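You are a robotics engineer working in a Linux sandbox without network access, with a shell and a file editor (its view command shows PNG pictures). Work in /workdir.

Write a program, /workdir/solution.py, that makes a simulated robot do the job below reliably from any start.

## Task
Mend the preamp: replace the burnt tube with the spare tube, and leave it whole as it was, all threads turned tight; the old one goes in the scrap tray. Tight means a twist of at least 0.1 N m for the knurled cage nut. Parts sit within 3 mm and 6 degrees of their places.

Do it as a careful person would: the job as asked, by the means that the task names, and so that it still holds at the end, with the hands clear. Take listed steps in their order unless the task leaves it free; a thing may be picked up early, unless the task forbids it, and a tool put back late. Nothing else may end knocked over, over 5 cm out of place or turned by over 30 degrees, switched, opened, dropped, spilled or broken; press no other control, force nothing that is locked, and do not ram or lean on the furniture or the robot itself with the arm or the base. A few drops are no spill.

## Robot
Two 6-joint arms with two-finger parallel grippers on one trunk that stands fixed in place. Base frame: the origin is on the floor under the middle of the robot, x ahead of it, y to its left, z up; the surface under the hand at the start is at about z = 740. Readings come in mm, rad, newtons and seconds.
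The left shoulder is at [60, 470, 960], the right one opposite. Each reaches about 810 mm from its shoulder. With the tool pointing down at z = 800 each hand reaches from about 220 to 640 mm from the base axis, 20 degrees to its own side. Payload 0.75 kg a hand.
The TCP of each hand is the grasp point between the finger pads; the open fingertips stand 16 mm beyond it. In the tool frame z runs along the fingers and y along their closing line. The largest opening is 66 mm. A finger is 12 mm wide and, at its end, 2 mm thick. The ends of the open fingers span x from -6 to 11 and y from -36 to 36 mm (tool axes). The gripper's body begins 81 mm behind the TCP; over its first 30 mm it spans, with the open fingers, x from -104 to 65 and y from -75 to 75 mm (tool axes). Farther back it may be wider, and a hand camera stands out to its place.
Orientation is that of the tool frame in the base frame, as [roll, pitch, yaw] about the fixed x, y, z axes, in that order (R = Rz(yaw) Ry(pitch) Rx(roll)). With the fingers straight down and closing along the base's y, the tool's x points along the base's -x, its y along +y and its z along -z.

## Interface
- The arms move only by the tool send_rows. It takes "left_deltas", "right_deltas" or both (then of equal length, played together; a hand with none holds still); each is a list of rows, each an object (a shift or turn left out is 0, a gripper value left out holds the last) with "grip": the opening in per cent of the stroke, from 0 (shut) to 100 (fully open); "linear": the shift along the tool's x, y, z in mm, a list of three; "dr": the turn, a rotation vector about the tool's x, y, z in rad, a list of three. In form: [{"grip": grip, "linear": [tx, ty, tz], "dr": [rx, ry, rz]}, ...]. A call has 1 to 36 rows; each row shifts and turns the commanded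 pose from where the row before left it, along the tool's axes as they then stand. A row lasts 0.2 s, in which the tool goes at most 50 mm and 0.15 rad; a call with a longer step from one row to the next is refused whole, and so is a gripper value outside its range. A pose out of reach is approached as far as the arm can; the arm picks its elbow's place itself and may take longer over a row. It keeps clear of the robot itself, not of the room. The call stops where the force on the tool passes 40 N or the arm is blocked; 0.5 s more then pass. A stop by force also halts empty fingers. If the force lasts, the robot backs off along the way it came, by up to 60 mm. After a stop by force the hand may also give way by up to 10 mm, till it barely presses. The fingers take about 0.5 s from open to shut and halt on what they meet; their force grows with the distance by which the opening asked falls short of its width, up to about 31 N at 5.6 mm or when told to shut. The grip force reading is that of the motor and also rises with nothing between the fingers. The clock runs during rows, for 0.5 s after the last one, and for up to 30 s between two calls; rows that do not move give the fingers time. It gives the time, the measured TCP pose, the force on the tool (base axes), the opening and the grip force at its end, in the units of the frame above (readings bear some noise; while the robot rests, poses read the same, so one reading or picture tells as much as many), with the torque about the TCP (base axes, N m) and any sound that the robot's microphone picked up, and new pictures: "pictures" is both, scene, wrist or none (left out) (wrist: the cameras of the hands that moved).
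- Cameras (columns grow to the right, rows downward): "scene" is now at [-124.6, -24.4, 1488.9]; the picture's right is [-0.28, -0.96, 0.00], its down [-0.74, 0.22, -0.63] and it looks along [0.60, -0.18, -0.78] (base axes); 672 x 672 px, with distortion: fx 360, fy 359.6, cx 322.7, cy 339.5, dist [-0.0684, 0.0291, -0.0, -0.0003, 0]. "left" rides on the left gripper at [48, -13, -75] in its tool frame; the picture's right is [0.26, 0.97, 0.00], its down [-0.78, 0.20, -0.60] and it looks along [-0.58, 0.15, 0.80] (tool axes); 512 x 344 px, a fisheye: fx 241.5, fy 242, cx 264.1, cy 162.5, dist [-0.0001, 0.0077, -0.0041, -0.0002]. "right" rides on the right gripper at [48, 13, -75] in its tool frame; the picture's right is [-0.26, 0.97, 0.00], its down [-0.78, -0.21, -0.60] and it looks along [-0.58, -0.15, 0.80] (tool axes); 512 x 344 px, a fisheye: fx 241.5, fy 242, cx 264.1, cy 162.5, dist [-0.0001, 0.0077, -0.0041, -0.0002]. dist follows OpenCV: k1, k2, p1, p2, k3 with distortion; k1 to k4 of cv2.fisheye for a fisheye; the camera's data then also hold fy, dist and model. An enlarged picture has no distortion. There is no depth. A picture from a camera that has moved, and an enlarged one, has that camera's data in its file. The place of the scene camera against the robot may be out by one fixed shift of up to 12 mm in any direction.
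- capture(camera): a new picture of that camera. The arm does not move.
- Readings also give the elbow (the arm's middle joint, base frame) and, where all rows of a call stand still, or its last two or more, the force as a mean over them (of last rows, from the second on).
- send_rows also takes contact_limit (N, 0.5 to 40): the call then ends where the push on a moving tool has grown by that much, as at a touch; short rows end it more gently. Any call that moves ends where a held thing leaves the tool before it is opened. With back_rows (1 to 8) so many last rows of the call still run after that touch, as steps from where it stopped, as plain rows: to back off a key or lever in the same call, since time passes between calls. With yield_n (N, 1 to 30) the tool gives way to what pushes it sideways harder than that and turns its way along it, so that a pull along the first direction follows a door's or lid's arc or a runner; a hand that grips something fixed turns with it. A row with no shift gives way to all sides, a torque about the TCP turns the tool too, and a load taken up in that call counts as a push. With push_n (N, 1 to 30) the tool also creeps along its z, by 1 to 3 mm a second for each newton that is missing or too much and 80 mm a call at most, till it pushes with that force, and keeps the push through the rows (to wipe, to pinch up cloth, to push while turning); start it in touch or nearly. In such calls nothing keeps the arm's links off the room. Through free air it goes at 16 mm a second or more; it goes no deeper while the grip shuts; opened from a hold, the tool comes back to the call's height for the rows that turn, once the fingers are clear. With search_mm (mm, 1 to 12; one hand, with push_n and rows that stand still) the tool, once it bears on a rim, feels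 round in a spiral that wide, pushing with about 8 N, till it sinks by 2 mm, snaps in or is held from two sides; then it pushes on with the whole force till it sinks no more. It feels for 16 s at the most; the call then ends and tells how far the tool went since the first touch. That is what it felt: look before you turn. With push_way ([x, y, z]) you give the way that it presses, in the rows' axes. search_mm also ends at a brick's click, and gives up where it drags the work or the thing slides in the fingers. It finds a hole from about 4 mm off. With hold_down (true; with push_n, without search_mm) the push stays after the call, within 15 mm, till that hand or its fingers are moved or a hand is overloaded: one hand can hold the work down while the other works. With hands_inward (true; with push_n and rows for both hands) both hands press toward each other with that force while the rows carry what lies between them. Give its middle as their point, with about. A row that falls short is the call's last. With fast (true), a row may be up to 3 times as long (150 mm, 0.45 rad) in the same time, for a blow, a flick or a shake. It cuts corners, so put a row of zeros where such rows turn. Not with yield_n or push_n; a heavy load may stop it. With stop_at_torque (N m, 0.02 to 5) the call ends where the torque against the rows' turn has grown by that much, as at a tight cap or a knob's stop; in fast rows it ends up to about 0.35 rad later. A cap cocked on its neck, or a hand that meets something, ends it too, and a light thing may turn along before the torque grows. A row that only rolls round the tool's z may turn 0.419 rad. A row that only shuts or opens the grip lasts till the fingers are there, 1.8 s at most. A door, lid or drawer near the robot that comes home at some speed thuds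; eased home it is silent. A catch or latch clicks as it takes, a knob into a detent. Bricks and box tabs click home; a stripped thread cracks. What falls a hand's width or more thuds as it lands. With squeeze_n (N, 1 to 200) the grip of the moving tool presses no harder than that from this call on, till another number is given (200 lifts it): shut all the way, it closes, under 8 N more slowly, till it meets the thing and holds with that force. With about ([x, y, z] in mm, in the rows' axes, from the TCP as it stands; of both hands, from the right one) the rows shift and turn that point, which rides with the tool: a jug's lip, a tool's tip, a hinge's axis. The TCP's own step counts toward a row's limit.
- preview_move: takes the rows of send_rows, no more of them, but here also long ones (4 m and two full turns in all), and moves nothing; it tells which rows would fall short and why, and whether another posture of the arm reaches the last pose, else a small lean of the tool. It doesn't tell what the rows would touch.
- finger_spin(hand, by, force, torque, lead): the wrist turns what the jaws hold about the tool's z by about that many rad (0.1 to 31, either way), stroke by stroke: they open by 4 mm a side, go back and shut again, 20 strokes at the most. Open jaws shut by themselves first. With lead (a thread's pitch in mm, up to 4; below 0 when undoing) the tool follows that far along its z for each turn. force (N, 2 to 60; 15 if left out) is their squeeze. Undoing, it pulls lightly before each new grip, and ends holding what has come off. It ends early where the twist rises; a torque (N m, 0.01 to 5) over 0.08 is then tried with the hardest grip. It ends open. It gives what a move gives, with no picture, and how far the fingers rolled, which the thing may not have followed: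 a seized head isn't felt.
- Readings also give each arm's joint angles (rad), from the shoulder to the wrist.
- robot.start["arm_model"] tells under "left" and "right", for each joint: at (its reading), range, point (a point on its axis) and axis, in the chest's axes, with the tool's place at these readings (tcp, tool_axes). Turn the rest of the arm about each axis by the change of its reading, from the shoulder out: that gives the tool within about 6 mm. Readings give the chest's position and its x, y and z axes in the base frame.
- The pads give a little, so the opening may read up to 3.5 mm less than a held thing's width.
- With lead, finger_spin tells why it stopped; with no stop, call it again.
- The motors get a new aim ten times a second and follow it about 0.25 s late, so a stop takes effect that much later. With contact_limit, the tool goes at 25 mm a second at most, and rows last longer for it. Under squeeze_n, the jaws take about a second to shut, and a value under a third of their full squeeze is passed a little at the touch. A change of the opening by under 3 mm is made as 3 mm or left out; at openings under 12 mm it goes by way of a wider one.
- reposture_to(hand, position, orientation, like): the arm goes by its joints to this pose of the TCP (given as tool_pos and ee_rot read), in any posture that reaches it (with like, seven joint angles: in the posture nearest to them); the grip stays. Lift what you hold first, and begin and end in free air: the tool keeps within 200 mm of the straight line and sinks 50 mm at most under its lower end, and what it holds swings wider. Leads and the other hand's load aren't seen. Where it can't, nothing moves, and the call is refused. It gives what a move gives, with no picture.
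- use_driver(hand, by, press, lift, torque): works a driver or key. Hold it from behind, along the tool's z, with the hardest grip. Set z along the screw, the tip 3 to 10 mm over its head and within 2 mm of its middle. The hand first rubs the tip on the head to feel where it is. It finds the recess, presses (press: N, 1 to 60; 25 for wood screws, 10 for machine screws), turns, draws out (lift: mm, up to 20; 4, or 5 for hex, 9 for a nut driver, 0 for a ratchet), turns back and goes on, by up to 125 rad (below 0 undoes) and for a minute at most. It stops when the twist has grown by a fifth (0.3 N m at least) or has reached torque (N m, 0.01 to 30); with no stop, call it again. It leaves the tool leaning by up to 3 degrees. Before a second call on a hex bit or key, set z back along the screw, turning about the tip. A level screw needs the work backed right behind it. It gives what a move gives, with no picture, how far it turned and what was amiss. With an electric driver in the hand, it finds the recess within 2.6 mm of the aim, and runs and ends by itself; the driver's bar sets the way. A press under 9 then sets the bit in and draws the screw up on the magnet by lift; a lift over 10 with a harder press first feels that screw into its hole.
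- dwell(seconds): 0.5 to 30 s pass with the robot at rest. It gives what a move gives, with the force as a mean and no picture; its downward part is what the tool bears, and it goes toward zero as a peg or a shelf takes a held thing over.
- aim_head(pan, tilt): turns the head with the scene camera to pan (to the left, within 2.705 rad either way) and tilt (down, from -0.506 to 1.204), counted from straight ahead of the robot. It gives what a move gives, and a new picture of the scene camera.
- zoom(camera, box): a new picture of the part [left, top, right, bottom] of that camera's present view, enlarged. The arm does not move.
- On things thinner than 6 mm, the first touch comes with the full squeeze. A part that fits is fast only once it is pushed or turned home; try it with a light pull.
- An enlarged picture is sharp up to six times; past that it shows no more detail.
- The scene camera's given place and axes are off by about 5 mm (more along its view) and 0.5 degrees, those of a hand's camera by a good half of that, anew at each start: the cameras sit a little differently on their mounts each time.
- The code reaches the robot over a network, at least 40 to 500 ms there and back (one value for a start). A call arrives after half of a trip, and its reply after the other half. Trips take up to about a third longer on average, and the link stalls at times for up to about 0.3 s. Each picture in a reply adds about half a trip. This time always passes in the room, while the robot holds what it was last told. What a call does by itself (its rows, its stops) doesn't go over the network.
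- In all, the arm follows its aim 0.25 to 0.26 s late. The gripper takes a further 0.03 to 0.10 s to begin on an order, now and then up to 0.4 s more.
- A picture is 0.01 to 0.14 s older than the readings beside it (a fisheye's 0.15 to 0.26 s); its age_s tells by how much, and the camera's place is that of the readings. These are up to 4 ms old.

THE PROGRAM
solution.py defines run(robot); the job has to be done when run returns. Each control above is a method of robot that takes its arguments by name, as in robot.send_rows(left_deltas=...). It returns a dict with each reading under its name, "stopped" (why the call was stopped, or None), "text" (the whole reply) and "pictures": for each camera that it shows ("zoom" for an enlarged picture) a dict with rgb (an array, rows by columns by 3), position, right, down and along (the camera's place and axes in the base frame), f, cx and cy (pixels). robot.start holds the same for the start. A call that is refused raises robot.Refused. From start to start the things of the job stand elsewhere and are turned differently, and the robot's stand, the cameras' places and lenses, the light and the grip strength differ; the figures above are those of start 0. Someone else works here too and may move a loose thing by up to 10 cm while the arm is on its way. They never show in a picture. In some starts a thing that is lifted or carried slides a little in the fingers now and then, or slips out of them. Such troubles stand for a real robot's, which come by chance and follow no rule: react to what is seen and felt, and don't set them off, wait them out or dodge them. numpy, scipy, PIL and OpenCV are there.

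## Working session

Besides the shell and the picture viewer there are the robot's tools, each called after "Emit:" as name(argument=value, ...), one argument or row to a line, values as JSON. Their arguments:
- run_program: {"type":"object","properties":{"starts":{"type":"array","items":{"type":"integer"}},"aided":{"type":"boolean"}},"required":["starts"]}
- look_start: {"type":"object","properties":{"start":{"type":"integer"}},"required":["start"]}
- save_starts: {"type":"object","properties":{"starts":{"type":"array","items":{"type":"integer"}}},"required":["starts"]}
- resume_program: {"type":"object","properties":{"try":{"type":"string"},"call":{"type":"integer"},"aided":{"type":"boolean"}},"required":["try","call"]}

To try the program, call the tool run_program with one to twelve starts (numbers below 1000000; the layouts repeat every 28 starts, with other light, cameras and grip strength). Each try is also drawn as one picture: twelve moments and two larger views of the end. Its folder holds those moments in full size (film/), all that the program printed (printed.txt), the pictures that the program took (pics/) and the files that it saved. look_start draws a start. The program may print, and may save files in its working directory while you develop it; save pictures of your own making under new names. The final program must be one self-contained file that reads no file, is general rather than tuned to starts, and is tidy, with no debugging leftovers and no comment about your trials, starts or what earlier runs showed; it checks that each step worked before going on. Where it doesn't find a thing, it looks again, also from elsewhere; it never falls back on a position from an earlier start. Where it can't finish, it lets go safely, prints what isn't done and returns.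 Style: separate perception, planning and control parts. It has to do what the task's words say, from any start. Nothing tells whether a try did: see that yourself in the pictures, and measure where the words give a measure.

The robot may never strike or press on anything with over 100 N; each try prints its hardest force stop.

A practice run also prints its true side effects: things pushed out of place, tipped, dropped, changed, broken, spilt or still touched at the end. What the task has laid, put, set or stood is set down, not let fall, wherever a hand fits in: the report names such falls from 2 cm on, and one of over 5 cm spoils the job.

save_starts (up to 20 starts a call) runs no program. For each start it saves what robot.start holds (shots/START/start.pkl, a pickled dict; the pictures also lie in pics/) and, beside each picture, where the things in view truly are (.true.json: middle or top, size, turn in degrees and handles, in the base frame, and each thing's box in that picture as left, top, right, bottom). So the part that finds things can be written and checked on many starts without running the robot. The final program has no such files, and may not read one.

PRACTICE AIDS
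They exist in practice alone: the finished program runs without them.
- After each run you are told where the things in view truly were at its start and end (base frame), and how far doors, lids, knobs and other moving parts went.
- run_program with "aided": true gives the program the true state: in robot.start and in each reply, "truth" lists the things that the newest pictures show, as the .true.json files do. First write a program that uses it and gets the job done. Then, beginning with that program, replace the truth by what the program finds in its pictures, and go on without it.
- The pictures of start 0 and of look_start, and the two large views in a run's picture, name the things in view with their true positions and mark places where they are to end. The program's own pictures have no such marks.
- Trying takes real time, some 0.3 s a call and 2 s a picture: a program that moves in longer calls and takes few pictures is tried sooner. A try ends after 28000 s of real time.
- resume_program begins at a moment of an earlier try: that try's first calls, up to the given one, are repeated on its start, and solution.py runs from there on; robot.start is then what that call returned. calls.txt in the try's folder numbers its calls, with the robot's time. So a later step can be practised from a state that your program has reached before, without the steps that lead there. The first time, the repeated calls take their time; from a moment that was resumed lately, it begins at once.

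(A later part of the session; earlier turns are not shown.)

```bash
cd /workdir; cat src/f_job.py
```

```text
# ======================================================================
# Control: the moves that the job is made of
# ======================================================================

WRIST_END, NUT_IN_HAND, AWKWARD = 2.8, np.array([0.7, 0, 11.0]), 3.5


class Worker:
    def __init__(self, robot):
        self.link = Link(robot)
        self.hands = [Hand(self.link, side) for side in ("left", "right")]
        self.bench = Bench(self.link, self.hands)

    # ---- getting about

    @staticmethod
    def home_of(hand):
        return upright((250, 550 * hand.sign, 1080), 0)

    def at_home(self, hand):
        return norm(hand.miss(self.home_of(hand))[:3]) < 40

    def travel(self, hand, goal):
        """Takes the hand to goal round all known things, the other hand having gone out of its way."""
        for other in self.hands:
            if other is not hand and not self.at_home(other):
                self.go(other, self.home_of(other))
        self.go(hand, goal)

    def go(self, hand, goal):
        obstacles, pace = self.bench.obstacles(), 26.0 if hand.held else 40.0
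        for _ in range(3):
            if hand.follow(plan_route(hand, goal, obstacles, pace)):
                return
            if self.link.reply["stopped"]:
                break
        raise Setback(f"the {hand.side} arm was stopped on its way: {self.link.reply['stopped']}")

    def withdraw(self):
        for hand in self.hands:
            if not self.at_home(hand):
                self.go(hand, self.home_of(hand))

    # ---- finding things

    def find_preamp(self):
        self.withdraw()
        for pan, tilt in ((0.25, 0.95), (0.0, 0.85), (0.4, 1.05), (-0.3, 1.0)):
            self.link.call("aim_head", pan=pan, tilt=tilt)
            if self.bench.find_preamp():
                return
        raise Setback("the preamp was not found")

    def calibrate(self, hand):
        """Measures the hand's camera against its fingers, and the arm against the preamp."""
        bench = self.bench
        for station in mount_poses(hand, bench.free, bench.obstacles())[:4]:
            self.travel(hand, station)
            if hand.find_mount():
                break
        else:
            raise Setback(f"the {hand.side} camera does not see its fingers")
        sightings = 0
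        for back, height, yaw in ((40, 270, 0), (40, 240, -60), (80, 290, -30), (60, 260, 40)):
            self.travel(hand, upright(carry(bench.preamp.frame, (-back, 60 * hand.sign, height)), yaw * DEG * hand.sign))
            sightings += bench.bearings(hand)
            if sightings == 2:
                return
        raise Setback(f"the {hand.side} camera does not see the preamp")

    def look_from_above(self, point):
        """Takes a free hand to where its camera sees round a point; gives that hand, or None."""
        station = lookout([hand for hand in self.hands if not hand.held], point, self.bench.obstacles())
        if station:
            station[0].grip(STROKE)
            self.travel(*station)
        return station and station[0]

    def look_round(self, part, point):
        """Looks for a fallen part round a point, from one side after another; tells whether it was found."""
        bench, point = self.bench, np.r_[point[:2], TABLE + 50]
        self.withdraw()
        sightings = [bench.sighting(bench.scene_view(point + lattice((-120, 120), (-130, 130), (-50, 90), 300)), part, bench.arms())]
        for offset in ((20, 0, 0), (-80, 0, 0), (60, 80, 0), (60, -80, 0)):
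            hand = self.look_from_above(point + offset)
            if hand:
                view = hand.view()
                if norm(point - bench.preamp.middle) < 250:
                    bench.bearings(hand, view)
                sightings.insert(0, bench.sighting(view, part, [hand.fingers(3)]))
                if len(sightings) > 2 and bench.find_fallen(part, sightings, point):
                    if isinstance(part, Nut):
                        sightings[0] = bench.sighting(hand.close_view(part.corners, 2.5), part, [hand.fingers(3)])
                        bench.find_fallen(part, sightings, point)
                    return True
        return False

    def look_in_tray(self, tube):
        """Looks into the tray from one side and then another; tells whether the tube lies in it."""
        for offset in (0, -70):
            hand = self.look_from_above(self.bench.tray.middle + X * offset)
            if hand and self.bench.find_in_tray(hand, tube):
                return True
        return False

    def find_fallen(self, part):
        """Looks for a part where it fell; a nut or the bar, which may lie on its side, also where its colour shows."""
        bench, point = self.bench, part.last[:3, 3]
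        if part in bench.tubes and bench.tray.known and norm(point - bench.tray.middle) < 200 and self.look_in_tray(part):
            part.fallen = False
            return
        if (part.topples or bench.over_seat(part)) and self.look_round(part, point):
            return
        if part.topples:
            self.withdraw()
            if any(self.look_round(part, hint) for hint in bench.hints(part)):
                return
        if part.known:
            part.lose()
        part.fallen = False

    def find(self, thing):
        """Makes sure of a thing's place: by the scene camera, else by the hands' cameras from several sides."""
        bench = self.bench
        if thing.fallen:
            self.find_fallen(thing)
        bench.survey()
        if thing.place is None and not all(map(self.at_home, self.hands)):
            self.withdraw()
            bench.survey()
        near = bench.preamp.middle * Y if thing.last is None else thing.last[:3, 3]
        points = lattice((200, 560), (-260, 580), TABLE, 210)
        for point in sorted(points, key=lambda point: norm((point - near)[:2]))[:8]:
            hand = None if thing.known else self.look_from_above(point)
            if hand:
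                bench.scan(hand, thing, point)
        if not thing.known:
            raise Setback(f"the {thing.name} was not found")

    def sight(self, hand, thing):
        """Looks at a thing from where the hand is, before it comes nearer."""
        bench = self.bench
        if bench.preamp in (thing, thing.bearer) and not thing.askew:
            if not bench.bearings(hand):
                raise Setback("the preamp is not where it was")
        elif not (bench.locate_askew if thing.askew else bench.locate)(hand, thing):
            thing.lose(fallen=thing.askew)
            raise Setback(f"the {thing.name} is not where it was")

    def look(self, hand):
        """Measures the held thing against the fingers and the hand against the preamp."""
        self.bench.measure_hold(hand)
        self.sight(hand, self.bench.preamp)

    # ---- taking and putting

    def reach(self, hand, thing, grasp):
        """Brings the open fingers round a thing, looking as they come."""
        hand.grip(thing.opening)
        self.travel(hand, shifted(thing.frame @ grasp, Z * 55))
        self.sight(hand, thing)
        for _ in range(2):
            hand.glide(shifted(thing.frame @ grasp, Z * 27), pace=10)
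            self.sight(hand, thing)
            hand.glide(thing.frame @ grasp, pace=5)
            if hand.miss(thing.frame @ grasp)[2] > -5.5:
                hand.settle(thing.frame @ grasp, across=0.9, height=1.2, tilt=0.02, tries=3)
                return
            thing.doubt = self.bench.preamp.doubt = 3.0
        raise Setback(f"the fingers do not get round the {thing.name}")

    def clasp(self, hand, thing):
        hand.relax(grip_row(0), squeeze_n=thing.squeeze)
        self.check_grip(hand, thing)

    @staticmethod
    def check_grip(hand, thing):
        if abs(hand.opening - thing.width) > 3.5:
            raise Setback(f"the {thing.name} is not between the fingers")

    @staticmethod
    def comes_free(hand, forces):
        """Pulls upwards with these forces in turn; where the thing stays, the hand goes back to where it was."""
        start = hand.frame
        for force in forces:
            for _ in range(3):
                rise = hand.press(force * Z)
                if hand.position[2] > start[2, 3] + 11:
                    return True
                if rise < 1.5:
                    break
        hand.glide(start, pace=4)
        return False

    def take(self, thing, plan):
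        hand, preamp = plan.hand, self.bench.preamp
        rise, plugged = thing.rise if thing.bearer else 45.0, isinstance(thing, Tube) and thing.bearer is preamp
        self.reach(hand, thing, plan.turn @ plan.grasp)
        start = clear = thing.frame @ plan.turn @ plan.grasp
        if isinstance(thing, Cage) and thing.askew:
            clear = shifted(preamp.frame @ thing.seat, Z * (thing.place - thing.seat)[2, 3]) @ plan.grasp
        self.clasp(hand, thing)
        offset = (inv(hand.frame) @ start)[:3, 3] * [1, 0, 1]
        if plugged and not self.comes_free(hand, (4, 7, 10, 14, 18)):
            raise Setback("the tube does not come out of its socket")
        hand.held, thing.bearer, thing.place = thing, hand, pose(offset) @ inv(plan.grasp)
        thing.doubt, thing.seated, thing.askew = 3.0 if thing.askew else 1.5, False, False
        hand.glide(shifted(start, Z * 12), shifted(clear, Z * rise), pace=8)
        self.bench.measure_hold(hand)

    def parking(self, thing):
        bench = self.bench
        places = parking_places(thing, bench.free, bench.obstacles(thing, bench.trunk), bench.preamp.middle)
        return places + tilted(thing, places, thing.topples if thing.askew or thing.bearer in self.hands else ())

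    def best_for(self, hand, places):
        """The best of the places for the held thing as it is held, or None."""
        return places.best(hand, inv(hand.held.place), hand.held.opening, self.bench.obstacles())[1]

    def fetch(self, thing, goals, hands):
        """Takes a thing up in a grip that suits one of the goals, by way of a handier spot on the table if need be."""
        if thing.bearer in self.hands:
            if thing.bearer in hands and self.best_for(thing.bearer, goals) is not None:
                return thing.bearer
            self.set_down(thing.bearer, self.parking(thing))
            self.find(thing)
        obstacles = self.bench.obstacles(thing)
        plan = plan_carry(hands, thing, goals, obstacles)
        if plan is None or plan.cost > AWKWARD and thing.bearer is None:
            places = relay_places(hands, thing, self.parking(thing), goals, obstacles)
            relay = plan_carry(self.hands, thing, places, obstacles)
            if relay and (plan is None or relay.cost < 1.5 * plan.cost):
                self.take(thing, relay)
                self.set_down(relay.hand, places)
                plan = plan_carry(hands, thing, goals, obstacles)
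        if plan is None:
            raise Setback(f"no hand can carry the {thing.name}")
        self.take(thing, plan)
        return plan.hand

    def release(self, hand, bearer):
        thing, hand.held = hand.held, None
        thing.hand_to(bearer)
        hand.relax(grip_row(thing.opening), {})
        hand.glide(shifted(hand.frame, 40 * (-hand.frame[:3, 2] if thing.on_edge else Z)), pace=12)

    def set_down(self, hand, places, vessel=None):
        """Sets the held thing down at the best of the places, on the table or in a vessel, and lets go once it bears."""
        thing = hand.held
        for lift in (0, 5, 11):
            goal = self.best_for(hand, Options(shifted(places.frames, Z * lift), places.costs))
            if goal is not None:
                break
        else:
            raise Setback(f"there is no place for the {thing.name}")
        self.travel(hand, shifted(goal @ inv(thing.place), Z * 45))
        self.bench.measure_hold(hand)
        if vessel:
            place = inv(vessel.frame) @ goal
            self.sight(hand, vessel)
            goal = vessel.frame @ place
            hand.glide(shifted(goal @ inv(thing.place), Z * 35), pace=8)
        tool = goal @ inv(thing.place)
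        hand.glide(shifted(tool, Z * 9), pace=8)
        hand.glide(shifted(tool, -Z * (2 + lift / 2)), pace=3, push=-Z * (thing.weight + 0.7), rest=1)
        if hand.miss(tool)[2] < -8:
            raise Setback(f"something is in the way of the {thing.name}")
        self.release(hand, vessel)
        if thing.topples and thing.frame[2, 2] < np.cos(12 * DEG):
            thing.lose(fallen=True)
        elif not vessel:
            thing.lay(thing.spot)
            thing.doubt = 3.0

    def seat(self, hand, places):
        """Lowers the held part into its seat on the preamp and presses it home."""
        part, preamp, goal = hand.held, self.bench.preamp, self.best_for(hand, places)
        if goal is None:
            raise Setback(f"the {part.name} cannot be put in as it is held")
        place = inv(preamp.frame) @ goal

        def tool(height, aside=0 * Z):
            return shifted(preamp.frame @ place, Z * height + aside) @ inv(part.place)

        def amiss():
            return carry(part.frame, Z * part.lead) - carry(preamp.frame @ place, Z * part.lead)

        self.travel(hand, tool(part.rise))
        self.look(hand)
        if isinstance(part, Cage):
            hand.settle(tool(part.rise), across=1.0, height=3, tilt=0.012, tries=3)
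        for _ in range(4):
            hand.glide(tool(part.entry + 6), pace=7)
            self.look(hand)
            hand.settle(tool(part.entry + 4), carry(part.place, Z * part.lead), across=0.5, height=2, tilt=0.008, tries=5)
            self.link.sounds, part.doubt = "", 2.0
            hand.glide(tool(part.entry - 8), pace=2.5, rest=1)
            if amiss()[2] > part.entry - 5:
                hand.feel_in()
            if amiss()[2] < part.entry - 4:
                hand.glide(tool(0, amiss() * [1, 1, 0]), pace=2.5, rest=1)
                if self.press_home(hand, place) or self.swing_in(hand, place) and self.press_home(hand, place):
                    break
        else:
            raise Setback(f"the {part.name} does not go home")
        self.release(hand, preamp)
        part.place, preamp.doubt = place, 1.5
        self.check_seat(hand, part)

    def press_home(self, hand, place):
        """Presses the held part down; a tube is home when it snaps in, any other part when it is seen to be down."""
        part = hand.held
        for force in part.presses:
            if "snap" not in self.link.sounds:
                hand.press(-force * Z)
        hand.relax({})
        if isinstance(part, Tube):
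            return "snap" in self.link.sounds
        self.look(hand)
        amiss = twist_between(self.bench.preamp.frame @ place, part.frame)
        return amiss[2] < 4 and norm(amiss[3:]) < 0.04

    def swing_in(self, hand, place):
        """Where only one end of the held part is on its post, swings the other end across its own; tells whether it was so."""
        part, seat = hand.held, self.bench.preamp.frame @ place
        holes = [(0, side * POST_Y, part.lead) for side in (-1, 1)]
        low, high = sorted(carry(part.frame, holes), key=lambda hole: hole[2])
        if isinstance(part, Tube) or high[2] - low[2] < 0.6 * part.entry:
            return False
        start, askew = hand.frame, twist_between(seat, part.frame)[5]
        hand.glide(*(twist_pose(np.r_[0, 0, -sink, 0, 0, swing - askew], low) @ start
                     for sink, swing in ((1, 0), (2, -0.025), (3, 0.025), (4, 0))), pace=1.2, push=-2 * Z)
        hand.glide(shifted(hand.frame, Z * (seat[2, 3] - part.frame[2, 3])), pace=2.5, rest=1)
        return True

    def check_seat(self, hand, part):
        amiss = self.bench.measure_seat(hand, part)
        part.seated = amiss is None or (max(norm(amiss[:2]), amiss[2]) < 4 and norm(amiss[3:]) < 0.05)
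        if not part.seated:
            part.put(twist_pose(amiss, part.middle) @ part.frame)
            part.askew = True
            raise Setback(f"the {part.name} does not sit in its place")

    # ---- the nuts

    def over_post(self, hand, nut, height, wrist, point=NUT_IN_HAND):
        """The tool with this point of it on the nut's post and its last joint at wrist, as upright as its reach allows."""
        goal = carry(self.bench.preamp.frame, (*nut.seat[:2, 3], height))
        tool = upright(goal, 0)
        for _ in range(4):
            tool = hand.within_reach(shifted(tool, goal - carry(tool, point)))
            tool = tool @ flat(0 * Z, hand.sign * hand.model.postures(tool[None])[0, 5] - wrist)
        return shifted(tool, goal - carry(tool, point))

    def hand_for(self, nut):
        spot = carry(self.bench.preamp.frame, nut.seat[:3, 3])
        return min(self.hands, key=lambda hand: norm(spot - hand.kinematics.shoulder))

    def grip_on_post(self, hand, nut, wrist):
        return self.over_post(hand, nut, NUT_FOOT + NUT_HEIGHT / 2 + 0.45 * (nut.place[2, 3] - NUT_FOOT), wrist)

    def regrip(self, hand, nut, wrist):
        """Shuts the fingers on a nut on its post with the last joint at wrist, coming from afar or from the last stroke."""
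        if norm(hand.miss(self.grip_on_post(hand, nut, wrist))[:3]) > 15:
            self.reach(hand, nut, inv(nut.frame) @ self.grip_on_post(hand, nut, wrist))
        else:
            hand.roll(wrist - hand.wrist, first=[grip_row(nut.opening)])
            self.bench.preamp.doubt = 1.5
            self.sight(hand, nut)
        hand.settle(self.grip_on_post(hand, nut, wrist), NUT_IN_HAND, across=0.8, height=1.4, tilt=0.03)
        self.clasp(hand, nut)

    @staticmethod
    def count_turn(nut, angle):
        nut.place[2, 3] = np.clip(nut.place[2, 3] + PITCH * angle / (2 * np.pi), NUT_FOOT, NUT_FOOT + THREAD)

    def unscrew(self, nut):
        """Turns a nut off its post and lifts it clear."""
        hand, nut.seated = self.hand_for(nut), False
        for _ in range(12):
            self.regrip(hand, nut, -WRIST_END)
            start, grasp = hand.wrist, inv(nut.frame) @ hand.frame
            hand.roll(WRIST_END - start)
            self.check_grip(hand, nut)
            self.count_turn(nut, hand.wrist - start)
            if nut.place[2, 3] > NUT_FOOT + THREAD - 0.2 and self.comes_free(hand, (3, 4, 5.5)):
                break
        else:
            raise Setback(f"the {nut.name} does not come off")
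        hand.held, nut.bearer, nut.place = nut, hand, inv(upright(Z * grasp[2, 3], 0))
        nut.doubt = 2.0
        hand.glide(shifted(hand.frame, Z * 25), pace=10)
        self.bench.measure_hold(hand)

    @staticmethod
    def held_true(nut):
        """Tells whether a held nut can be turned about its own axis, with the fingertips clear of the cage."""
        foot = nut.place[:3, 3]
        return 13.0 < foot[2] < 21 and abs(foot[0] - NUT_IN_HAND[0]) < 2.8 and -nut.place[2, 2] > np.cos(0.14)

    def screw_on(self, hand):
        """Sets the held nut on its post and turns it till its thread holds against a pull."""
        nut = hand.held

        def tool(foot):
            return self.over_post(hand, nut, foot, WRIST_END, carry(nut.place, 0 * Z))

        self.travel(hand, tool(POST_TOP + 28))
        self.look(hand)
        for push in (5, 6.5, 8, 8):
            hand.glide(tool(POST_TOP + 6), pace=7)
            self.look(hand)
            if not self.held_true(nut):
                break
            hand.settle(tool(POST_TOP + 3), carry(nut.place, 0 * Z), across=0.4, height=1.5, tilt=0.02)
            hand.glide(tool(NUT_FOOT + THREAD - 2), pace=2, rest=1)
            start = hand.position
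            if hand.press(-push * Z) < 3.5:
                for _ in range(3):
                    if hand.wrist > 1 - WRIST_END and norm((hand.position - start)[:2]) < 5:
                        hand.roll(-WRIST_END - hand.wrist, pace=0.25, push=-push * Z, stop_at_torque=0.2)
            if not self.comes_free(hand, (3, 4.5)):
                hand.held, nut.bearer, nut.place = None, self.bench.preamp, shifted(nut.seat, Z * (THREAD - 0.9))
                return
            hand.roll(WRIST_END - hand.wrist)
            self.bench.preamp.doubt = 2.0
        else:
            nut.wrong_way_up = nut.tumbled
        self.set_down(hand, self.parking(nut))
        raise Setback(f"the thread of the {nut.name} does not take")

    def turn_over(self, nut):
        """Lays a nut on its side, and from there on its other face. Its faces look alike, but only one takes the thread."""
        places = turning_places(self.hands, nut, self.parking(nut), self.bench.obstacles(nut))
        self.set_down(self.fetch(nut, places, self.hands), places)
        top = nut.last[:3, 2]
        self.find(nut)
        if nut.askew:
            nut.put(nut.frame @ nut.turned(Y * np.pi * (nut.frame[:3, 2] @ top > 0)))
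            places = self.parking(nut)
            self.set_down(self.fetch(nut, places, self.hands), places)
        nut.wrong_way_up = False

    def tighten(self, nut):
        """Runs a nut down in strokes; the last bit goes in small steps."""
        hand = self.hand_for(nut)
        for _ in range(12):
            self.regrip(hand, nut, WRIST_END)
            start = hand.wrist
            run = min(2 * np.pi * (nut.place[2, 3] - NUT_FOOT) / PITCH - 2.0, start + WRIST_END)
            if run > 0.3:
                hand.roll(-run, pace=0.35, stop_at_torque=0.08)
            tight = self.wind_up(hand, nut)
            self.count_turn(nut, hand.wrist - start)
            if tight and self.stays_tight(hand, nut):
                break
        else:
            nut.place, nut.wrong_way_up = shifted(nut.seat, Z * THREAD), nut.tumbled
            raise Setback(f"the {nut.name} does not come tight")
        hand.relax(grip_row(nut.opening), {})
        hand.glide(shifted(hand.frame, Z * 40), pace=12)
        nut.place, self.bench.preamp.doubt = nut.seat.copy(), 1.5
        amiss = self.bench.measure_seat(hand, nut)
        nut.seated = amiss is None or amiss[2] < 2.2
        if not nut.seated:
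            nut.place = shifted(nut.seat, Z * THREAD)
            raise Setback(f"the {nut.name} has jammed on its thread")

    def stays_tight(self, hand, nut):
        """Tells whether a fresh grip meets the twist of a tight nut again."""
        self.regrip(hand, nut, min(hand.wrist + 1.2, WRIST_END))
        twists = []
        while len(twists) < 5 and max(twists, default=0) < 0.24:
            twists.append(hand.wind(-0.15))
        return twists[-1] >= 0.24 or np.median(twists[-3:]) > 0.16

    def wind_up(self, hand, nut):
        """Turns on in small steps to the end of the stroke; tells whether the twist has risen to that of a tight nut."""
        twists = [0.0, 0.0]
        while hand.wrist > 0.2 - WRIST_END and len(twists) < 32:
            self.check_grip(hand, nut)
            twists.append(hand.wind(-0.2))
            if min(twists[-3:]) > 0.12 or min(twists[-2:]) > 0.17:
                return True
        return False
```

```bash
cd /workdir; cat src/d_hand.py; cat devrun.py; cat t43.py t44.py
```

```text
# ======================================================================
# Control: one arm with its gripper and camera
# ======================================================================

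STROKE = 66.0
STIFFNESS = np.array([110.0, 120.0, 220.0, 42.0, 60.0, 14.0])
SELF_STEERING = {"push_n", "yield_n"}
STRETCH = np.array([0, -0.5, 1, 0, -0.5, 0])
ROLL = np.eye(6)[5]


class Link:
    """The line to the robot; it hands each reply's readings to both hands."""

    def __init__(self, robot):
        self.robot, self.reply, self.hands, self.moving, self.sounds = robot, robot.start, [], False, ""

    def call(self, control, **arguments):
        """Pictures are older than the readings beside them, so the arms come to rest before one is taken."""
        if self.moving and control in ("capture", "zoom"):
            self.call("dwell", seconds=0.5)
        self.moving = control in ("send_rows", "aim_head")
        try:
            reply = getattr(self.robot, control)(**arguments)
        except self.robot.Refused as refusal:
            raise Setback(f"the robot refused {control}: {refusal}") from refusal
        if "left_tool_pos" in reply:
            self.reply = reply
            self.sounds += "".join(line for line in reply["text"].splitlines() if line.startswith("heard"))
            for hand in self.hands:
                hand.read(reply)
        return reply


class Arm:
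    """Moves one soft arm. Each motor's aim is led ahead of its joint by what friction and load take."""

    def __init__(self, link, side):
        self.link, self.side, self.sign = link, side, 1 if side == "left" else -1
        start = link.reply
        chest = pose(start["chest position"], from_axes(start["chest axes"]))
        self.kinematics = Kinematics(link.robot.start["arm_model"][side], chest)
        self.model = ArmModel(self.kinematics)
        self.joints, self.held = None, None
        self.read(start)
        self.aim = self.felt_aim()
        link.hands.append(self)

    def read(self, reply):
        turn = Rotation.from_euler("xyz", reply[self.side + "_ee_rot"]).as_matrix()
        told = pose(reply[self.side + "_tool_pos"], turn)
        joints = np.array(reply[self.side + "_joint angles"], float)[JOINTS]
        scale = np.array([6, 6, 6, 900, 900, 900.0])
        slope = self.kinematics.jacobian(joints) * scale[:, None]
        miss = twist_between(self.kinematics.forward(joints), told) * scale
        joints += np.linalg.solve(slope.T @ slope + 1500.0 ** 2 * np.eye(6), slope.T @ miss)
        if self.joints is not None:
            self.model.moved(norm((joints - self.joints) * [500, 500, 330, 200, 200, 100]))
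        self.joints = joints
        self.opening = float(reply[self.side + "_grip_width"])
        self.squeeze = float(reply[self.side + "_grip_force"])
        self.force = np.array(reply[self.side + "_wrist_force"], float)
        self.torque = np.array(reply[self.side + "_ft_torque"], float)

    @property
    def frame(self):
        return self.model.tool(self.joints)

    @property
    def position(self):
        return self.frame[:3, 3]

    def miss(self, goal):
        return twist_between(self.frame, goal)

    def band(self, joints):
        """The leads at which each joint just moves backwards and forwards, with what the hand holds."""
        return self.friction(joints) + (self.lead_for(joints, self.held.weight * Z) if self.held else 0)

    def friction(self, joints):
        points = self.kinematics.chain(joints)[1]
        reach = norm((points[4] - points[1])[:2])
        return np.array([[-3.5, -14 - 0.062 * reach, -12.5, -2.5, -5.5, -4], [2.5, -2.5, 2.5, 3.5, 3.5, 4]]) / 1000

    def felt_aim(self):
        """The motors' aim as their torques tell it."""
        _, points, axes = self.kinematics.chain(self.joints)
        torques = np.r_[(np.cross(points[4] - points[:3], self.force) * axes[:3]).sum(1) / 1000,
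                        axes[3:] @ self.torque]
        return self.joints + self.friction(self.joints).mean(0) - (torques - [0, 0.7, 0.2, 0, 0, 0]) / STIFFNESS

    def within_reach(self, goal, elbow=ELBOW_LEAST):
        """The goal, leaned about the grasp point as far as is needed to keep the elbow bent."""
        shoulder, span = self.model.span(elbow)
        for _ in range(6):
            arm = carry(goal, -HAND_LENGTH * Z) - shoulder
            axis = np.cross(goal[:3, 2], unit(arm))
            if norm(arm) < span + 0.01 or norm(axis) < 0.2:
                break
            goal = twist_pose(np.r_[0, 0, 0, axis * (norm(arm) - span) / HAND_LENGTH / (axis @ axis)], goal[:3, 3]) @ goal
        return goal

    def solve(self, goal):
        """Motor angles that truly put the tool at goal, or None."""
        joints = self.model.joints_for(self.within_reach(goal))
        if joints is None:
            return None
        joints[5] = wrap(joints[5])
        limits = self.kinematics.limits
        return joints if ((joints > limits[:, 0] + 0.04) & (joints < limits[:, 1] - 0.04)).all() else None

    def rows(self, aims):
        """Rows through the aims, split where a step is too long for one."""
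        rows, before = [], self.aim
        for aim in aims:
            step = twist_between(self.kinematics.forward(before), self.kinematics.forward(aim))
            only_rolls = np.abs(aim - before)[:5].max() < 1e-9
            count = int(max(norm(step[:3]) / 46, norm(step[3:]) / (0.41 if only_rolls else 0.143))) + 1
            frames = [self.kinematics.forward(before + (aim - before) * part / count) for part in range(count + 1)]
            for first, second in zip(frames, frames[1:]):
                step = inv(first) @ second
                row = {"linear": step[:3, 3].tolist(), "dr": rotvec(step[:3, :3]).tolist()}
                rows.append({"dr": [0.0, 0.0, row["dr"][2]]} if only_rolls else row)
            before = aim
        return rows

    def send(self, rows, aim=None, **options):
        """Plays rows that end at aim; tells whether all of them ran."""
        whole = True
        for first in range(0, len(rows), 36):
            reply = self.link.call("send_rows", **{self.side + "_deltas": rows[first:first + 36]}, **options)
            if reply["stopped"] or "out of reach" in reply["text"]:
                whole = False
                break
        if not whole or SELF_STEERING & set(options):
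            self.aim = self.felt_aim()
        elif aim is not None:
            self.aim = aim
        if self.held and not self.feels(self.held):
            self.held.lose(fallen=True)
            name, self.held = self.held.name, None
            raise Setback(f"the {name} has slipped out of the fingers")
        return whole

    def feels(self, thing):
        return self.opening > thing.width - 5

    def drive(self, aims, rest=0, **options):
        return self.send(self.rows(aims) + [{}] * rest, aims[-1], **options)

    def lead_for(self, joints, force):
        """The further lead that makes the tool push with force."""
        return self.kinematics.jacobian(joints)[:3].T @ force / 1000 / STIFFNESS

    def follow(self, postures, push=None, rest=0, **options):
        """Takes the joints through the postures; with push (N) the tool is expected to touch something."""
        start, band = self.joints, self.band(self.joints)
        lead, before, aims = np.clip(self.aim - start, *band), start, []
        for joints in postures:
            way, band = joints - before, self.band(joints)
            lead = lead + np.clip(np.where(way > 0, band[1], band[0]) - lead, -30 * abs(way), 30 * abs(way))
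            aims.append(joints + lead + (0 if push is None else self.lead_for(joints, push)))
            before = joints
        whole = self.drive(aims, rest, **options)
        if whole and push is None:
            self.forgive_stretch()
            arrived = (np.abs(self.joints - start) > 0.004) & (np.abs(lead - band).min(0) < 0.001)
            self.aim = self.aim + np.where(arrived, 0.5, 0) * (self.joints + lead - self.aim)
            self.aim = np.clip(self.aim, self.joints + band[0] - 0.012, self.joints + band[1] + 0.012)
        return whole

    def forgive_stretch(self):
        """The robot solves a nearly stretched arm loosely; the elbow shows by how much."""
        lead, band = (self.aim - self.joints)[2], self.band(self.joints)[:, 2]
        self.aim = self.aim - STRETCH * (lead - np.clip(lead, *band))

    def line(self, goals, pace, start=None):
        """Postures along straight lines through the goals, at most pace mm apart."""
        postures = [self.joints if start is None else start]
        frame = self.model.tool(postures[0])
        for goal in goals:
            twist = twist_between(frame, goal)
            count = int(max(norm(twist[:3]) / pace, norm(twist[3:]) / min(0.12, pace / 150))) + 1
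            for part in (np.arange(count) + 1) / count:
                joints = self.solve(twist_pose(twist * part, frame[:3, 3]) @ frame)
                if joints is None or np.abs(joints - postures[-1]).max() > 1.0:
                    raise Setback(f"the {self.side} hand cannot reach {goal[:3, 3].round()}")
                postures.append(joints)
            frame = goal
        return postures[1:]

    def glide(self, *goals, pace=20.0, **options):
        return self.follow(self.line(goals, pace), **options)

    def arc(self, start, end, pace):
        """Postures along a straight line in joint space."""
        frames = self.kinematics.skeletons(np.linspace(start, end, 13))[2]
        steps = np.array([twist_between(before, after) for before, after in zip(frames, frames[1:])])
        length = np.linalg.norm(steps[:, :3], axis=1).max() / pace
        turn = np.linalg.norm(steps[:, 3:], axis=1).max() / min(0.125, pace / 240)
        return list(np.linspace(start, end, int(12 * max(length, turn)) + 2)[1:])

    def press(self, force, rest=1, steps=2):
        """Pushes with about this force (N) beyond the friction; tells how far the tool gave way along it."""
        start, band = self.position, self.band(self.joints)
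        lead = self.lead_for(self.joints, force)
        slack = band.mean(0) + np.clip(8 * lead, *(band - band.mean(0)))
        self.drive([self.joints + slack + lead * (i + 1) / steps for i in range(steps)], rest)
        return float((self.position - start) @ unit(force))

    def feel_in(self):
        """Lets the held thing, which bears on a rim, feel round for the hole under a light push."""
        self.send([{}] * 3, push_n=3, search_mm=5, push_way=(-self.frame[2, :3]).tolist())

    def relax(self, *then, **options):
        """Aims at the middle of each joint's friction, where the arm neither pushes nor creeps, then plays rows."""
        aim = self.joints + self.band(self.joints).mean(0)
        return self.send(self.rows([aim]) + list(then), aim, **options)

    def correction(self, goal, point, tolerances):
        """What is amiss, and the step of the fewest and finest joints that mends it (None when all is well)."""
        across, height, tilt = tolerances
        weights = across / np.array([across, across, height, tilt, tilt, tilt])
        here, goal = carry(self.frame, point), self.within_reach(goal)
        miss = np.r_[carry(goal, point) - here, self.miss(goal)[3:]] * weights
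        slope = self.kinematics.jacobian(self.joints)
        slope[:3] += np.cross(slope[3:].T, here - self.position).T
        slope *= weights[:, None]
        choices = [[3, 4, 5], [0, 3, 4, 5], [0, 1, 3, 4, 5], [0, 2, 3, 4, 5], [0, 1, 2, 3, 4, 5]]
        stretched = self.joints[2] < ELBOW_LEAST - 0.08 and norm(miss[3:]) < 3 * across
        if max(norm(miss[:2]), abs(miss[2]), 0 if stretched else norm(miss[3:])) < across:
            return miss / weights, None
        for used in choices[:3] if stretched else choices:
            step = np.zeros(6)
            step[used] = np.linalg.solve(slope[:, used].T @ slope[:, used] + 9 * np.eye(len(used)),
                                         slope[:, used].T @ miss)
            if norm(miss - slope @ step) < 0.7 * across:
                break
        return miss / weights, step

    def settle(self, goal, point=0 * Z, across=0.5, height=1.2, tilt=0.012, tries=7):
        """Brings a point of the tool to where goal has it; the last millimetres are the wrist's."""
        for attempt in range(tries + 1):
            lenience = 1 if attempt < tries - 1 else 3
            miss, step = self.correction(goal, point, (across, height * lenience, tilt * lenience))
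            if step is None or attempt == tries:
                return miss
            start, band = self.joints, self.band(self.joints)
            moving = np.abs(step) > 0.0008
            lead = np.where(moving, np.where(step > 0, band[1], band[0]), band.mean(0))
            if self.drive([start + step * moving + lead], rest=1):
                self.forgive_stretch()
                self.aim = self.aim + np.where(moving, 0.6, 0) * np.clip(self.joints + lead - self.aim, -0.012, 0.012)

    @property
    def wrist(self):
        """The last joint's angle, counted anticlockwise as seen from behind the hand."""
        return self.sign * self.joints[5]

    def roll(self, angle, pace=0.41, first=(), push=0 * Z, **options):
        """Turns the last joint alone, all others relaxed but for the push; first are rows to play before."""
        relaxed = self.joints + self.band(self.joints).mean(0) + self.lead_for(self.joints, push)
        count = int(abs(angle) / pace) + 1
        aims = [relaxed + ROLL * self.sign * angle * i / count for i in range(count + 1)]
        rows = self.rows(aims)
        return self.send(rows[:1] + list(first) + rows[1:], aims[-1], **options)

    def wind(self, angle):
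        """Turns the last joint on by a small angle; tells the twist (N m) that it then meets."""
        self.drive([self.aim + ROLL * self.sign * angle], rest=2)
        return float(np.sign(angle) * self.torque @ self.kinematics.forward(self.joints)[:3, 2])


def grip_row(opening):
    return {"grip": float(np.clip(100 * opening / STROKE, 0, 100))}


class Hand(Arm):
    """An arm with its fingers and its camera."""

    def __init__(self, link, side):
        super().__init__(link, side)
        picture = link.call("capture", camera=side)["pictures"][side]
        self.lens = View(picture)
        self.mount = inv(self.kinematics.forward(self.joints)) @ self.lens.frame

    def grip(self, opening, rest=0, **options):
        return self.send([grip_row(opening)] + [{}] * rest, **options)

    def fingers(self, margin=1.5):
        return finger_solids(self.opening, margin=margin), self.frame

    def view(self, box=None, finest=np.inf):
        if box is None:
            view = View(self.link.call("capture", camera=self.side)["pictures"][self.side])
        else:
            view = View(self.link.call("zoom", camera=self.side, box=list(box))["pictures"]["zoom"], finest)
        view.frame = self.frame @ self.mount
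        return view

    def close_view(self, points, grain=4.0):
        """An enlarged picture of these points (grain pixels a mm at most), or the plain one where they fill most of it."""
        self.lens.frame = self.frame @ self.mount
        return self.view(self.lens.box_round(points, 24, 110), grain * norm(points.mean(0) - self.lens.eye))

    def find_mount(self, openings=(66, 24)):
        """Measures where the camera sits against the fingertips."""
        views = []
        for opening in openings:
            self.grip(opening, rest=1)
            views.append((self.view((150, 50, 380, 204)), self.opening))
        spread, supports = np.array([2.5, 2.5, 2.5, 0.005, 0.005, 0.005]), []
        doubt, pivot = np.diag(spread ** 2), self.mount[:3, 3].copy()
        for view, opening in views:
            view.frame = self.mount
            bodies = [(finger_solids(opening, BLACK), np.eye(4))]
            start = None if supports else search_picture(view, bodies, [], 12 * Z, 36)
            fit = fit_edges(view, bodies, [], pivot, doubt, (24, 14, 8, 5, 3), start=start)
            supports.append(fit.support)
            if fit.holds(0.6):
                self.mount, doubt = inv(fit.motion) @ self.mount, fit.covariance
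        return min(supports) >= 0.6

    def register(self, view, landmarks, others, pivot, slacks, least=40, widest=54, support=0.45):
        """Corrects the arm's model by where the landmarks show in its camera's view.

        slacks are how far they may have moved on the table (mm), tried in turn till they fit well. The
        result is their share of the correction, or None where the picture does not show them.
        """
        slope, arm_doubt = self.model.doubt(self.joints, pivot)
        others, best = [*others, self.fingers(2.5)], None
        for slack in slacks:
            own = np.diag(np.square([slack, slack, 0, 0, 0, min(slack / 50, 0.15)]))
            doubt = arm_doubt + own
            blur = view.focal[0] * np.sqrt(np.trace(doubt[:3, :3])) / norm(pivot - view.eye)
            rolls = (-0.07, -0.035, 0, 0.035, 0.07) if doubt[5, 5] > 0.02 ** 2 else (0,)
            start = search_picture(view, landmarks, others, pivot, min(widest, 3 * blur), rolls) if min(widest, blur) > 5 else None
            fit = fit_edges(view, landmarks, others, pivot, doubt, (12, 8, 5, 3), start=start)
            if best is None or fit.merit > 1.12 * best[0].merit:
                best = fit, own, doubt
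            if fit.holds(0.6, least):
                break
        fit, own, doubt = best
        if not fit.holds(support, least):
            return None
        self.model.learn(slope, doubt, -fit.twist, fit.covariance)
        view.frame = self.frame @ self.mount
        return twist_pose(own @ np.linalg.solve(doubt, fit.twist), pivot)

    def outline(self):
        """Rough solids of the whole arm, for what it hides from the scene camera."""
        (elbow,), (wrist,), _ = self.model.skeletons(self.joints[None])
        bodies = [([Box((-35, 35), (-65, 65), (-80, 20), UNKNOWN), Box((-40, 70), (-85, 85), (-110, -65), UNKNOWN),
                    Box((-125, 45), (-45, 45), (-235, -88), UNKNOWN)], self.frame)]
        for start, end in ((self.kinematics.shoulder, elbow), (elbow, wrist)):
            turn = Rotation.align_vectors([unit(end - start)], [Z])[0].as_matrix()
            bodies.append(([Cylinder(0, 0, 55, (-40, norm(end - start) + 30), UNKNOWN)], pose(start, turn)))
        return bodies
import dev
from dev import *
import time, traceback
class Logged:
    def __init__(s,r):
        s._r=r; s.start=r.start; s.Refused=r.Refused; s.n=0; s.truth={}; s.t=r.start.get('time',0); s.note(r.start)
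    def note(s,r):
        seen={}
        for t in r.get('truth',[]):
            if 'centre' in t: seen.setdefault(t['name'],[]).append(t)
        s.truth.update(seen); s.fresh=set(seen) if 'truth' in r else getattr(s,'fresh',set())
    def __getattr__(s,name):
        def f(**kw):
            t0=time.time(); r=getattr(s._r,name)(**kw); s.n+=1
            open('timing.txt','a').write(f"{s.n} {name} {time.time()-t0:.2f} {r.get('time',0)} {t0:.2f}\n")
            s.note(r)
            if 'time' in r: s.t=r['time']
            extra=[l for l in r['text'].split('\n') if not l.startswith(('left_','right_','chest','head','time','left joints','right joints')) and 'times;' not in l and 'stops so far' not in l and l!='taken' and l!=r['stopped']]
            if extra or r['stopped']: print(f'   #{s.n} {name}:',r['stopped'],extra)
            return r
        return f
ROBOT=[None]; WIDE=[]
def fmt(tw): return f"{tw[:3].round(1)} {np.degrees(tw[3:]).round(1)}"
NAMES={'cage':'tube cage','preamp':'tube preamp','right nut':'knurled cage nut','left nut':'knurled cage nut','tube':'burnt tube','leaflet':'preamp leaflet'}
OFF=[np.zeros(3)]
def versus(thing):
    """estimate minus truth (less the world offset)"""
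    r=ROBOT[0]; name=NAMES.get(thing.name,thing.name); ts=r.truth.get(name)
    if not ts or thing.place is None or name not in r.fresh: return ''
    m=thing.middle-OFF[0]; t=min(ts,key=lambda t:norm(m-t['centre']))
    tilt=np.degrees(np.arccos(np.clip(thing.frame[2,2],-1,1)))
    yaw=np.degrees(yaw_of(thing.spot if isinstance(thing,Tube) and tilt>60 else thing.frame))
    return f"[{thing.name}: est-true {(m-t['centre']).round(1)} tilt {tilt:.1f}/{t['tilt']} yaw {yaw:.1f}/{t['yaw']} true {t['centre']}]"
def strip(v):
    v=copy.copy(v); v.tones=None; return v
def instrument():
    fe=dev.fit_edges
    def fit(view,bodies,others,pivot,spread,*a,**k):
        f=fe(view,bodies,others,pivot,spread,*a,**k); n=ROBOT[0].n; who=sys._getframe(1).f_code.co_name
        if who=='fit_loose' and len(sys._getframe(1).f_locals['sightings'])>1: return f
        if who=='fitted' and sys._getframe(1).f_locals['slide']==7:
            WIDE.append(f)
            if len(WIDE)==18: b=max(WIDE,key=lambda f:f.merit); print(f'      wide n={b.count} s={b.support:.2f} {fmt(b.twist)}'); WIDE.clear()
            return f
        print(f'   fit#{n} {who} n={f.count} s={f.support:.2f} {fmt(f.twist)}')
        try:
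            im=overlay(view,[(s,f.motion@fr) for s,fr in bodies],others,scale=1.5 if view.fisheye else 1)
            cv2.imwrite(f'fit{n:03}.jpg',label(im,f'{n} {who} {f.support:.2f}')[:,:,::-1])
            v=copy.copy(view); v.tones=None; pickle.dump((v,bodies,others,pivot,spread),open(f'fit{n:03}.pkl','wb'))
        except Exception as e: print('overlay',e)
        return f
    dev.fit_edges=fit
    def wrapm(cls,name,show):
        if not hasattr(cls,name): return
        g=getattr(cls,name)
        def h(*a,**k):
            r=g(*a,**k); t=show(r,*a,**k)
            if t is not None: print(f'  #{ROBOT[0].n} t{ROBOT[0].t:.0f} {name} {t}')
            return r
        setattr(cls,name,h)
    def pre(r,b):
        t=ROBOT[0].truth.get('burnt tube')
        if r and t and not OFF[0].any(): OFF[0]=np.r_[b.preamp.frame[:2,3]-t[0]['centre'][:2],0]
        return f"{r} {b.preamp.frame[:3,3] if r else ''} yaw {np.degrees(yaw_of(b.preamp.frame)) if r else 0:.2f} offset {OFF[0]} fix {fmt(twist_between(b.wide.frame,b.scene_fix@b.wide.frame))}"
    wrapm(Bench,'find_preamp',pre)
    wrapm(Bench,'find_leaflet',lambda r,b: versus(b.leaflet))
    wrapm(Bench,'search',lambda r,b,t,*a,**k: f'{t.name} {r} {versus(t)}')
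    wrapm(Bench,'find_fallen',lambda r,b,t,*a: f'{t.name} {r} askew {t.askew} edge {t.on_edge} {carry(inv(b.preamp.frame),t.middle).round() if t.known else ""} {versus(t)}')
    wrapm(Bench,'find_in_tray',lambda r,b,h,t: f'{r} {carry(inv(b.tray.frame),t.middle).round() if t.known else ""} {versus(t)}')
    def sm(r,sh,marks,area,yaws,level=TABLE,**k):
        if level!=TABLE:
            pickle.dump((strip(sh.view),r),open(f'tray{ROBOT[0].n:03}.pkl','wb')); return f'{r[0][0]:.2f}'
    wrapm(Shades,'matches',sm)
    wrapm(Bench,'locate_askew',lambda r,b,h,t: f'{r} {versus(t)}')
    wrapm(dev,'fit_loose',lambda r,p,f,S,sp: None if len(S)>1 else f'{r[1][0].support:.2f}/{r[1][0].count} {fmt(r[1][0].twist)}')
    pf=dev.pose_of_fallen
    def pof(part,g,S):
        f=pf(part,g,S); n=ROBOT[0].n
        try:
            print(f'  #{n} pose_of_fallen',None if f is None else [f'{x.support:.2f}/{x.count}' for x in dev.fit_loose(part,f,S,np.r_[3,3,3,.1,.1,.1])[1]])
            pickle.dump((copy.copy(part).__class__,g,[(strip(x.view),x.others) for x in S],f),open(f'fallen{n:03}.pkl','wb'))
        except Exception as e: print('pof',e)
        return f
    dev.pose_of_fallen=pof
    wrapm(Bench,'locate',lambda r,b,h,t,*a,**k: f'{r} {versus(t)}')
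    wrapm(Bench,'measure_hold',lambda r,b,h,*a,**k: f'{r} open {h.opening} {versus(h.held)}')
    wrapm(Bench,'measure_seat',lambda r,b,h,p: f'{None if r is None else fmt(r)} {versus(p)}')
    wrapm(Arm,'settle',lambda r,*a,**k: fmt(r))
    wrapm(Arm,'press',lambda r,h,f,*a,**k: f'{f} -> {r:.1f} open {h.opening} F {h.force}')
    wrapm(Arm,'feel_in',lambda r,h: f'open {h.opening} pos {h.position}')
    wrapm(Arm,'roll',lambda r,h,a,*b,**k: f'{a:.2f} -> {h.wrist:.2f} open {h.opening} T {h.torque@h.frame[:3,2]:.2f} pos {h.position}')
    wrapm(Arm,'glide',lambda r,h,*g,**k: f'{r} miss {fmt(h.miss(h.within_reach(g[-1])))} F {h.force}')
    wrapm(Worker,'go',lambda r,w,h,g,*a,**k: f'{h.side} {g[:3,3].round()} miss {fmt(h.miss(h.within_reach(g)))} q {h.joints}')
    def sp(c,th):
        if c is None: return 'NONE'
        def d(f):
            t=f@c.grasp; q=c.hand.model.postures(t[None])[0]
            return f"{t[:3,3].round()} lean {np.degrees(np.arccos(min(1,-t[2,2]))):.0f} az {np.degrees(np.arctan2(-t[1,2],-t[0,2])):.0f} cam{'up' if t[2,0]>0 else 'dn'} e{q[2]:.1f} r{q[3]:.1f}"
        return f"{th.name} {c.hand.side[0]} {c.cost:.1f}: {d(th.frame@c.turn)} -> {d(c.goal)}"
    wrapm(dev,'plan_carry',lambda r,h,th,*a,**k: sp(r,th))
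    wrapm(Arm,'wind',lambda r,h,a: f'{h.wrist:.2f} T {r:.3f} open {h.opening} sq {h.squeeze} pos {h.position}')
    wrapm(Worker,'press_home',lambda r,w,h,p: f'{r} {fmt(twist_between(w.bench.preamp.frame@p,h.held.frame))}')
    wrapm(Worker,'swing_in',lambda r,w,h,p: f'{r} {h.position}')
    wrapm(Worker,'clasp',lambda r,w,h,t: f'open {h.opening} sq {h.squeeze} {versus(t)}')
    wrapm(dev,'mottle',lambda r,*a: f'{r:.2f}')
    def stepwrap(name):
        g=getattr(Job,name)
        def h(w,*a):
            print('=====',name,*[x.name for x in a]); checkpoint(w,f'{ROBOT[0].n:03}') if name!='find_fallen' else None
            return g(w,*a)
        setattr(Job,name,h)
    for name in ('orient','find_fallen','remove','scrap','fit','fasten','recover','leave'): stepwrap(name)
def checkpoint(w,tag):
    link=w.link; r=link.robot; rep=link.reply; link.robot=None; link.reply=None
    pickle.dump((r.n,w,OFF[0]),open(f'ck_{tag}.pkl','wb')); link.robot=r; link.reply=rep
    print('CHECKPOINT',tag,'call',r.n,'t',r.t)
def begin(robot,path=None):
    robot=ROBOT[0]=Logged(robot); instrument()
    if isinstance(path,(list,tuple)):
        now=np.array([np.array(robot.start[s+'_joint angles'],float)[JOINTS] for s in ('left','right')])
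        path=min(path,key=lambda p:norm(np.array([h.joints for h in pickle.load(open('/workdir/runs/'+p,'rb'))[1].hands])-now)); print('RESUMED',path)
    if path is None: return robot,getattr(dev,'Job',Worker)(robot)
    robot.n,w,OFF[0]=pickle.load(open('/workdir/runs/'+path,'rb')); w.link.robot=robot; w.link.reply=robot.start; w.link.moving=True
    w.__class__=getattr(dev,'Job',Worker)
    return robot,w
def go(robot,ck=None,body=None):
    out=sys.stdout; sys.stdout=open('log.txt','w',buffering=1)
    try:
        robot,w=begin(robot,ck)
        if body: body(robot,w)
        else: w.work(); w.leave()
    except BaseException:
        traceback.print_exc(file=sys.stdout); print('CRASH',traceback.format_exc()[-600:],file=out)
    sys.stdout.close(); sys.stdout=out
    print(*[l[24:90] for l in open('log.txt').read().split('\n') if l.startswith('Setback')][:6],sep='\n')
    print('LEFT',len(w.steps_left()))
def tshow(*names):
    for n in names:
        for t in ROBOT[0].truth.get(n,[]): print('   truth',n,t['centre'],t['yaw'],t['tilt'],t['foot_top_z'],'' if n in ROBOT[0].fresh else 'OLD')
# spare: hypotheses in scene zoom and first hand view
from dev import *
import re
from multiprocessing import Pool
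def one(d):
    L=open(d+'/log.txt').read().split('\n'); out=[]
    w=pickle.load(open(sorted(glob.glob(d+'/ck_*.pkl'))[1],'rb')); off=w[2]; b=w[1].bench
    ls=[l for l in L if 'search spare tube True' in l and 'est-true' in l][:1]+[l for l in L if 'locate True [spare' in l][:1]
    for l in ls:
        n=int(re.search(r'#(\d+)',l).group(1)); true=np.array(eval(l.split('true ')[-1][:-1]))+off
        v,bodies,others,pivot,spread=pickle.load(open(f'{d}/fit{n:03}.pkl','rb')); v.tones=cv2.GaussianBlur(np.sqrt(v.rgb.astype(np.float32)/255),(0,0),0.7)
        t=Tube('t'); t.place=b.spare.place.copy(); yaw=float(re.search(r'yaw (-?[\d.]+)/',l).group(1))*DEG
        if 'start88' in d: yaw+=np.pi
        spot=flat((*true[:2],TABLE),yaw); sh=Shades(v,[]); row=[]
        rv=Tube.reversals; t.reversals=()
        for m in (np.eye(4),*rv):
            s,c=lay_by_picture(t,[spot@m],sh,others); row.append(f'{s:.2f} {c:.2f} ={s*c*c:.2f} d{norm(t.middle[:2]-true[:2]):.0f}')
        out.append(f'{d[5:]} {n:3} '+' | '.join(row))
    return out
if __name__=='__main__':
    for o in Pool(2).map(one,sorted(glob.glob('runs/035_*')+glob.glob('runs/044_*'))): print(*o,sep='\n')
from dev import *
import re
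def cases():
  for d in sorted(glob.glob('runs/035_*')+glob.glob('runs/044_*')):
    L=open(d+'/log.txt').read().split('\n')
    off=pickle.load(open(sorted(glob.glob(d+'/ck_*.pkl'))[1],'rb'))[2]
    ls=[l for l in L if 'search spare tube True' in l and 'est-true' in l][:1]+[l for l in L if 'locate True [spare' in l][:2]
    for l in ls:
        n=int(re.search(r'#(\d+)',l).group(1)); true=np.array(eval(l.split('true ')[-1][:-1]))+off
        v,bodies,others,pivot,spread=pickle.load(open(f'{d}/fit{n:03}.pkl','rb')); v.tones=cv2.GaussianBlur(np.sqrt(v.rgb.astype(np.float32)/255),(0,0),0.7)
        yaw=float(re.search(r'yaw (-?[\d.]+)/',l).group(1))*DEG; e=np.array([float(x) for x in re.search(r'est-true \[([^\]]*)\]',l).group(1).split()])
        spot=flat((*(true+e)[:2],TABLE),yaw)
        if 'start88' in d: spot=spot@Tube.reversals[1]
        if v.shows(v.project(spot[:3,3])): yield f'{d[14:]}:{n}',v,spot,others
if __name__=='__main__':
  import t24
  ims=[]
  for tag,v,spot,others in cases():
    if tag not in sys.argv[1:]: continue
    sh=Shades(v); p=carry(spot,(-15,0,14))
    for k in (None,'wood','dim','dark'):
        u=copy.copy(v)
        if k: u.rgb=np.repeat((255*sh.maps[k])[...,None],3,2).astype(np.uint8)
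        ims.append(label(t24.crop(u,p,65,195),k or tag))
  save(grid(ims,8))
```

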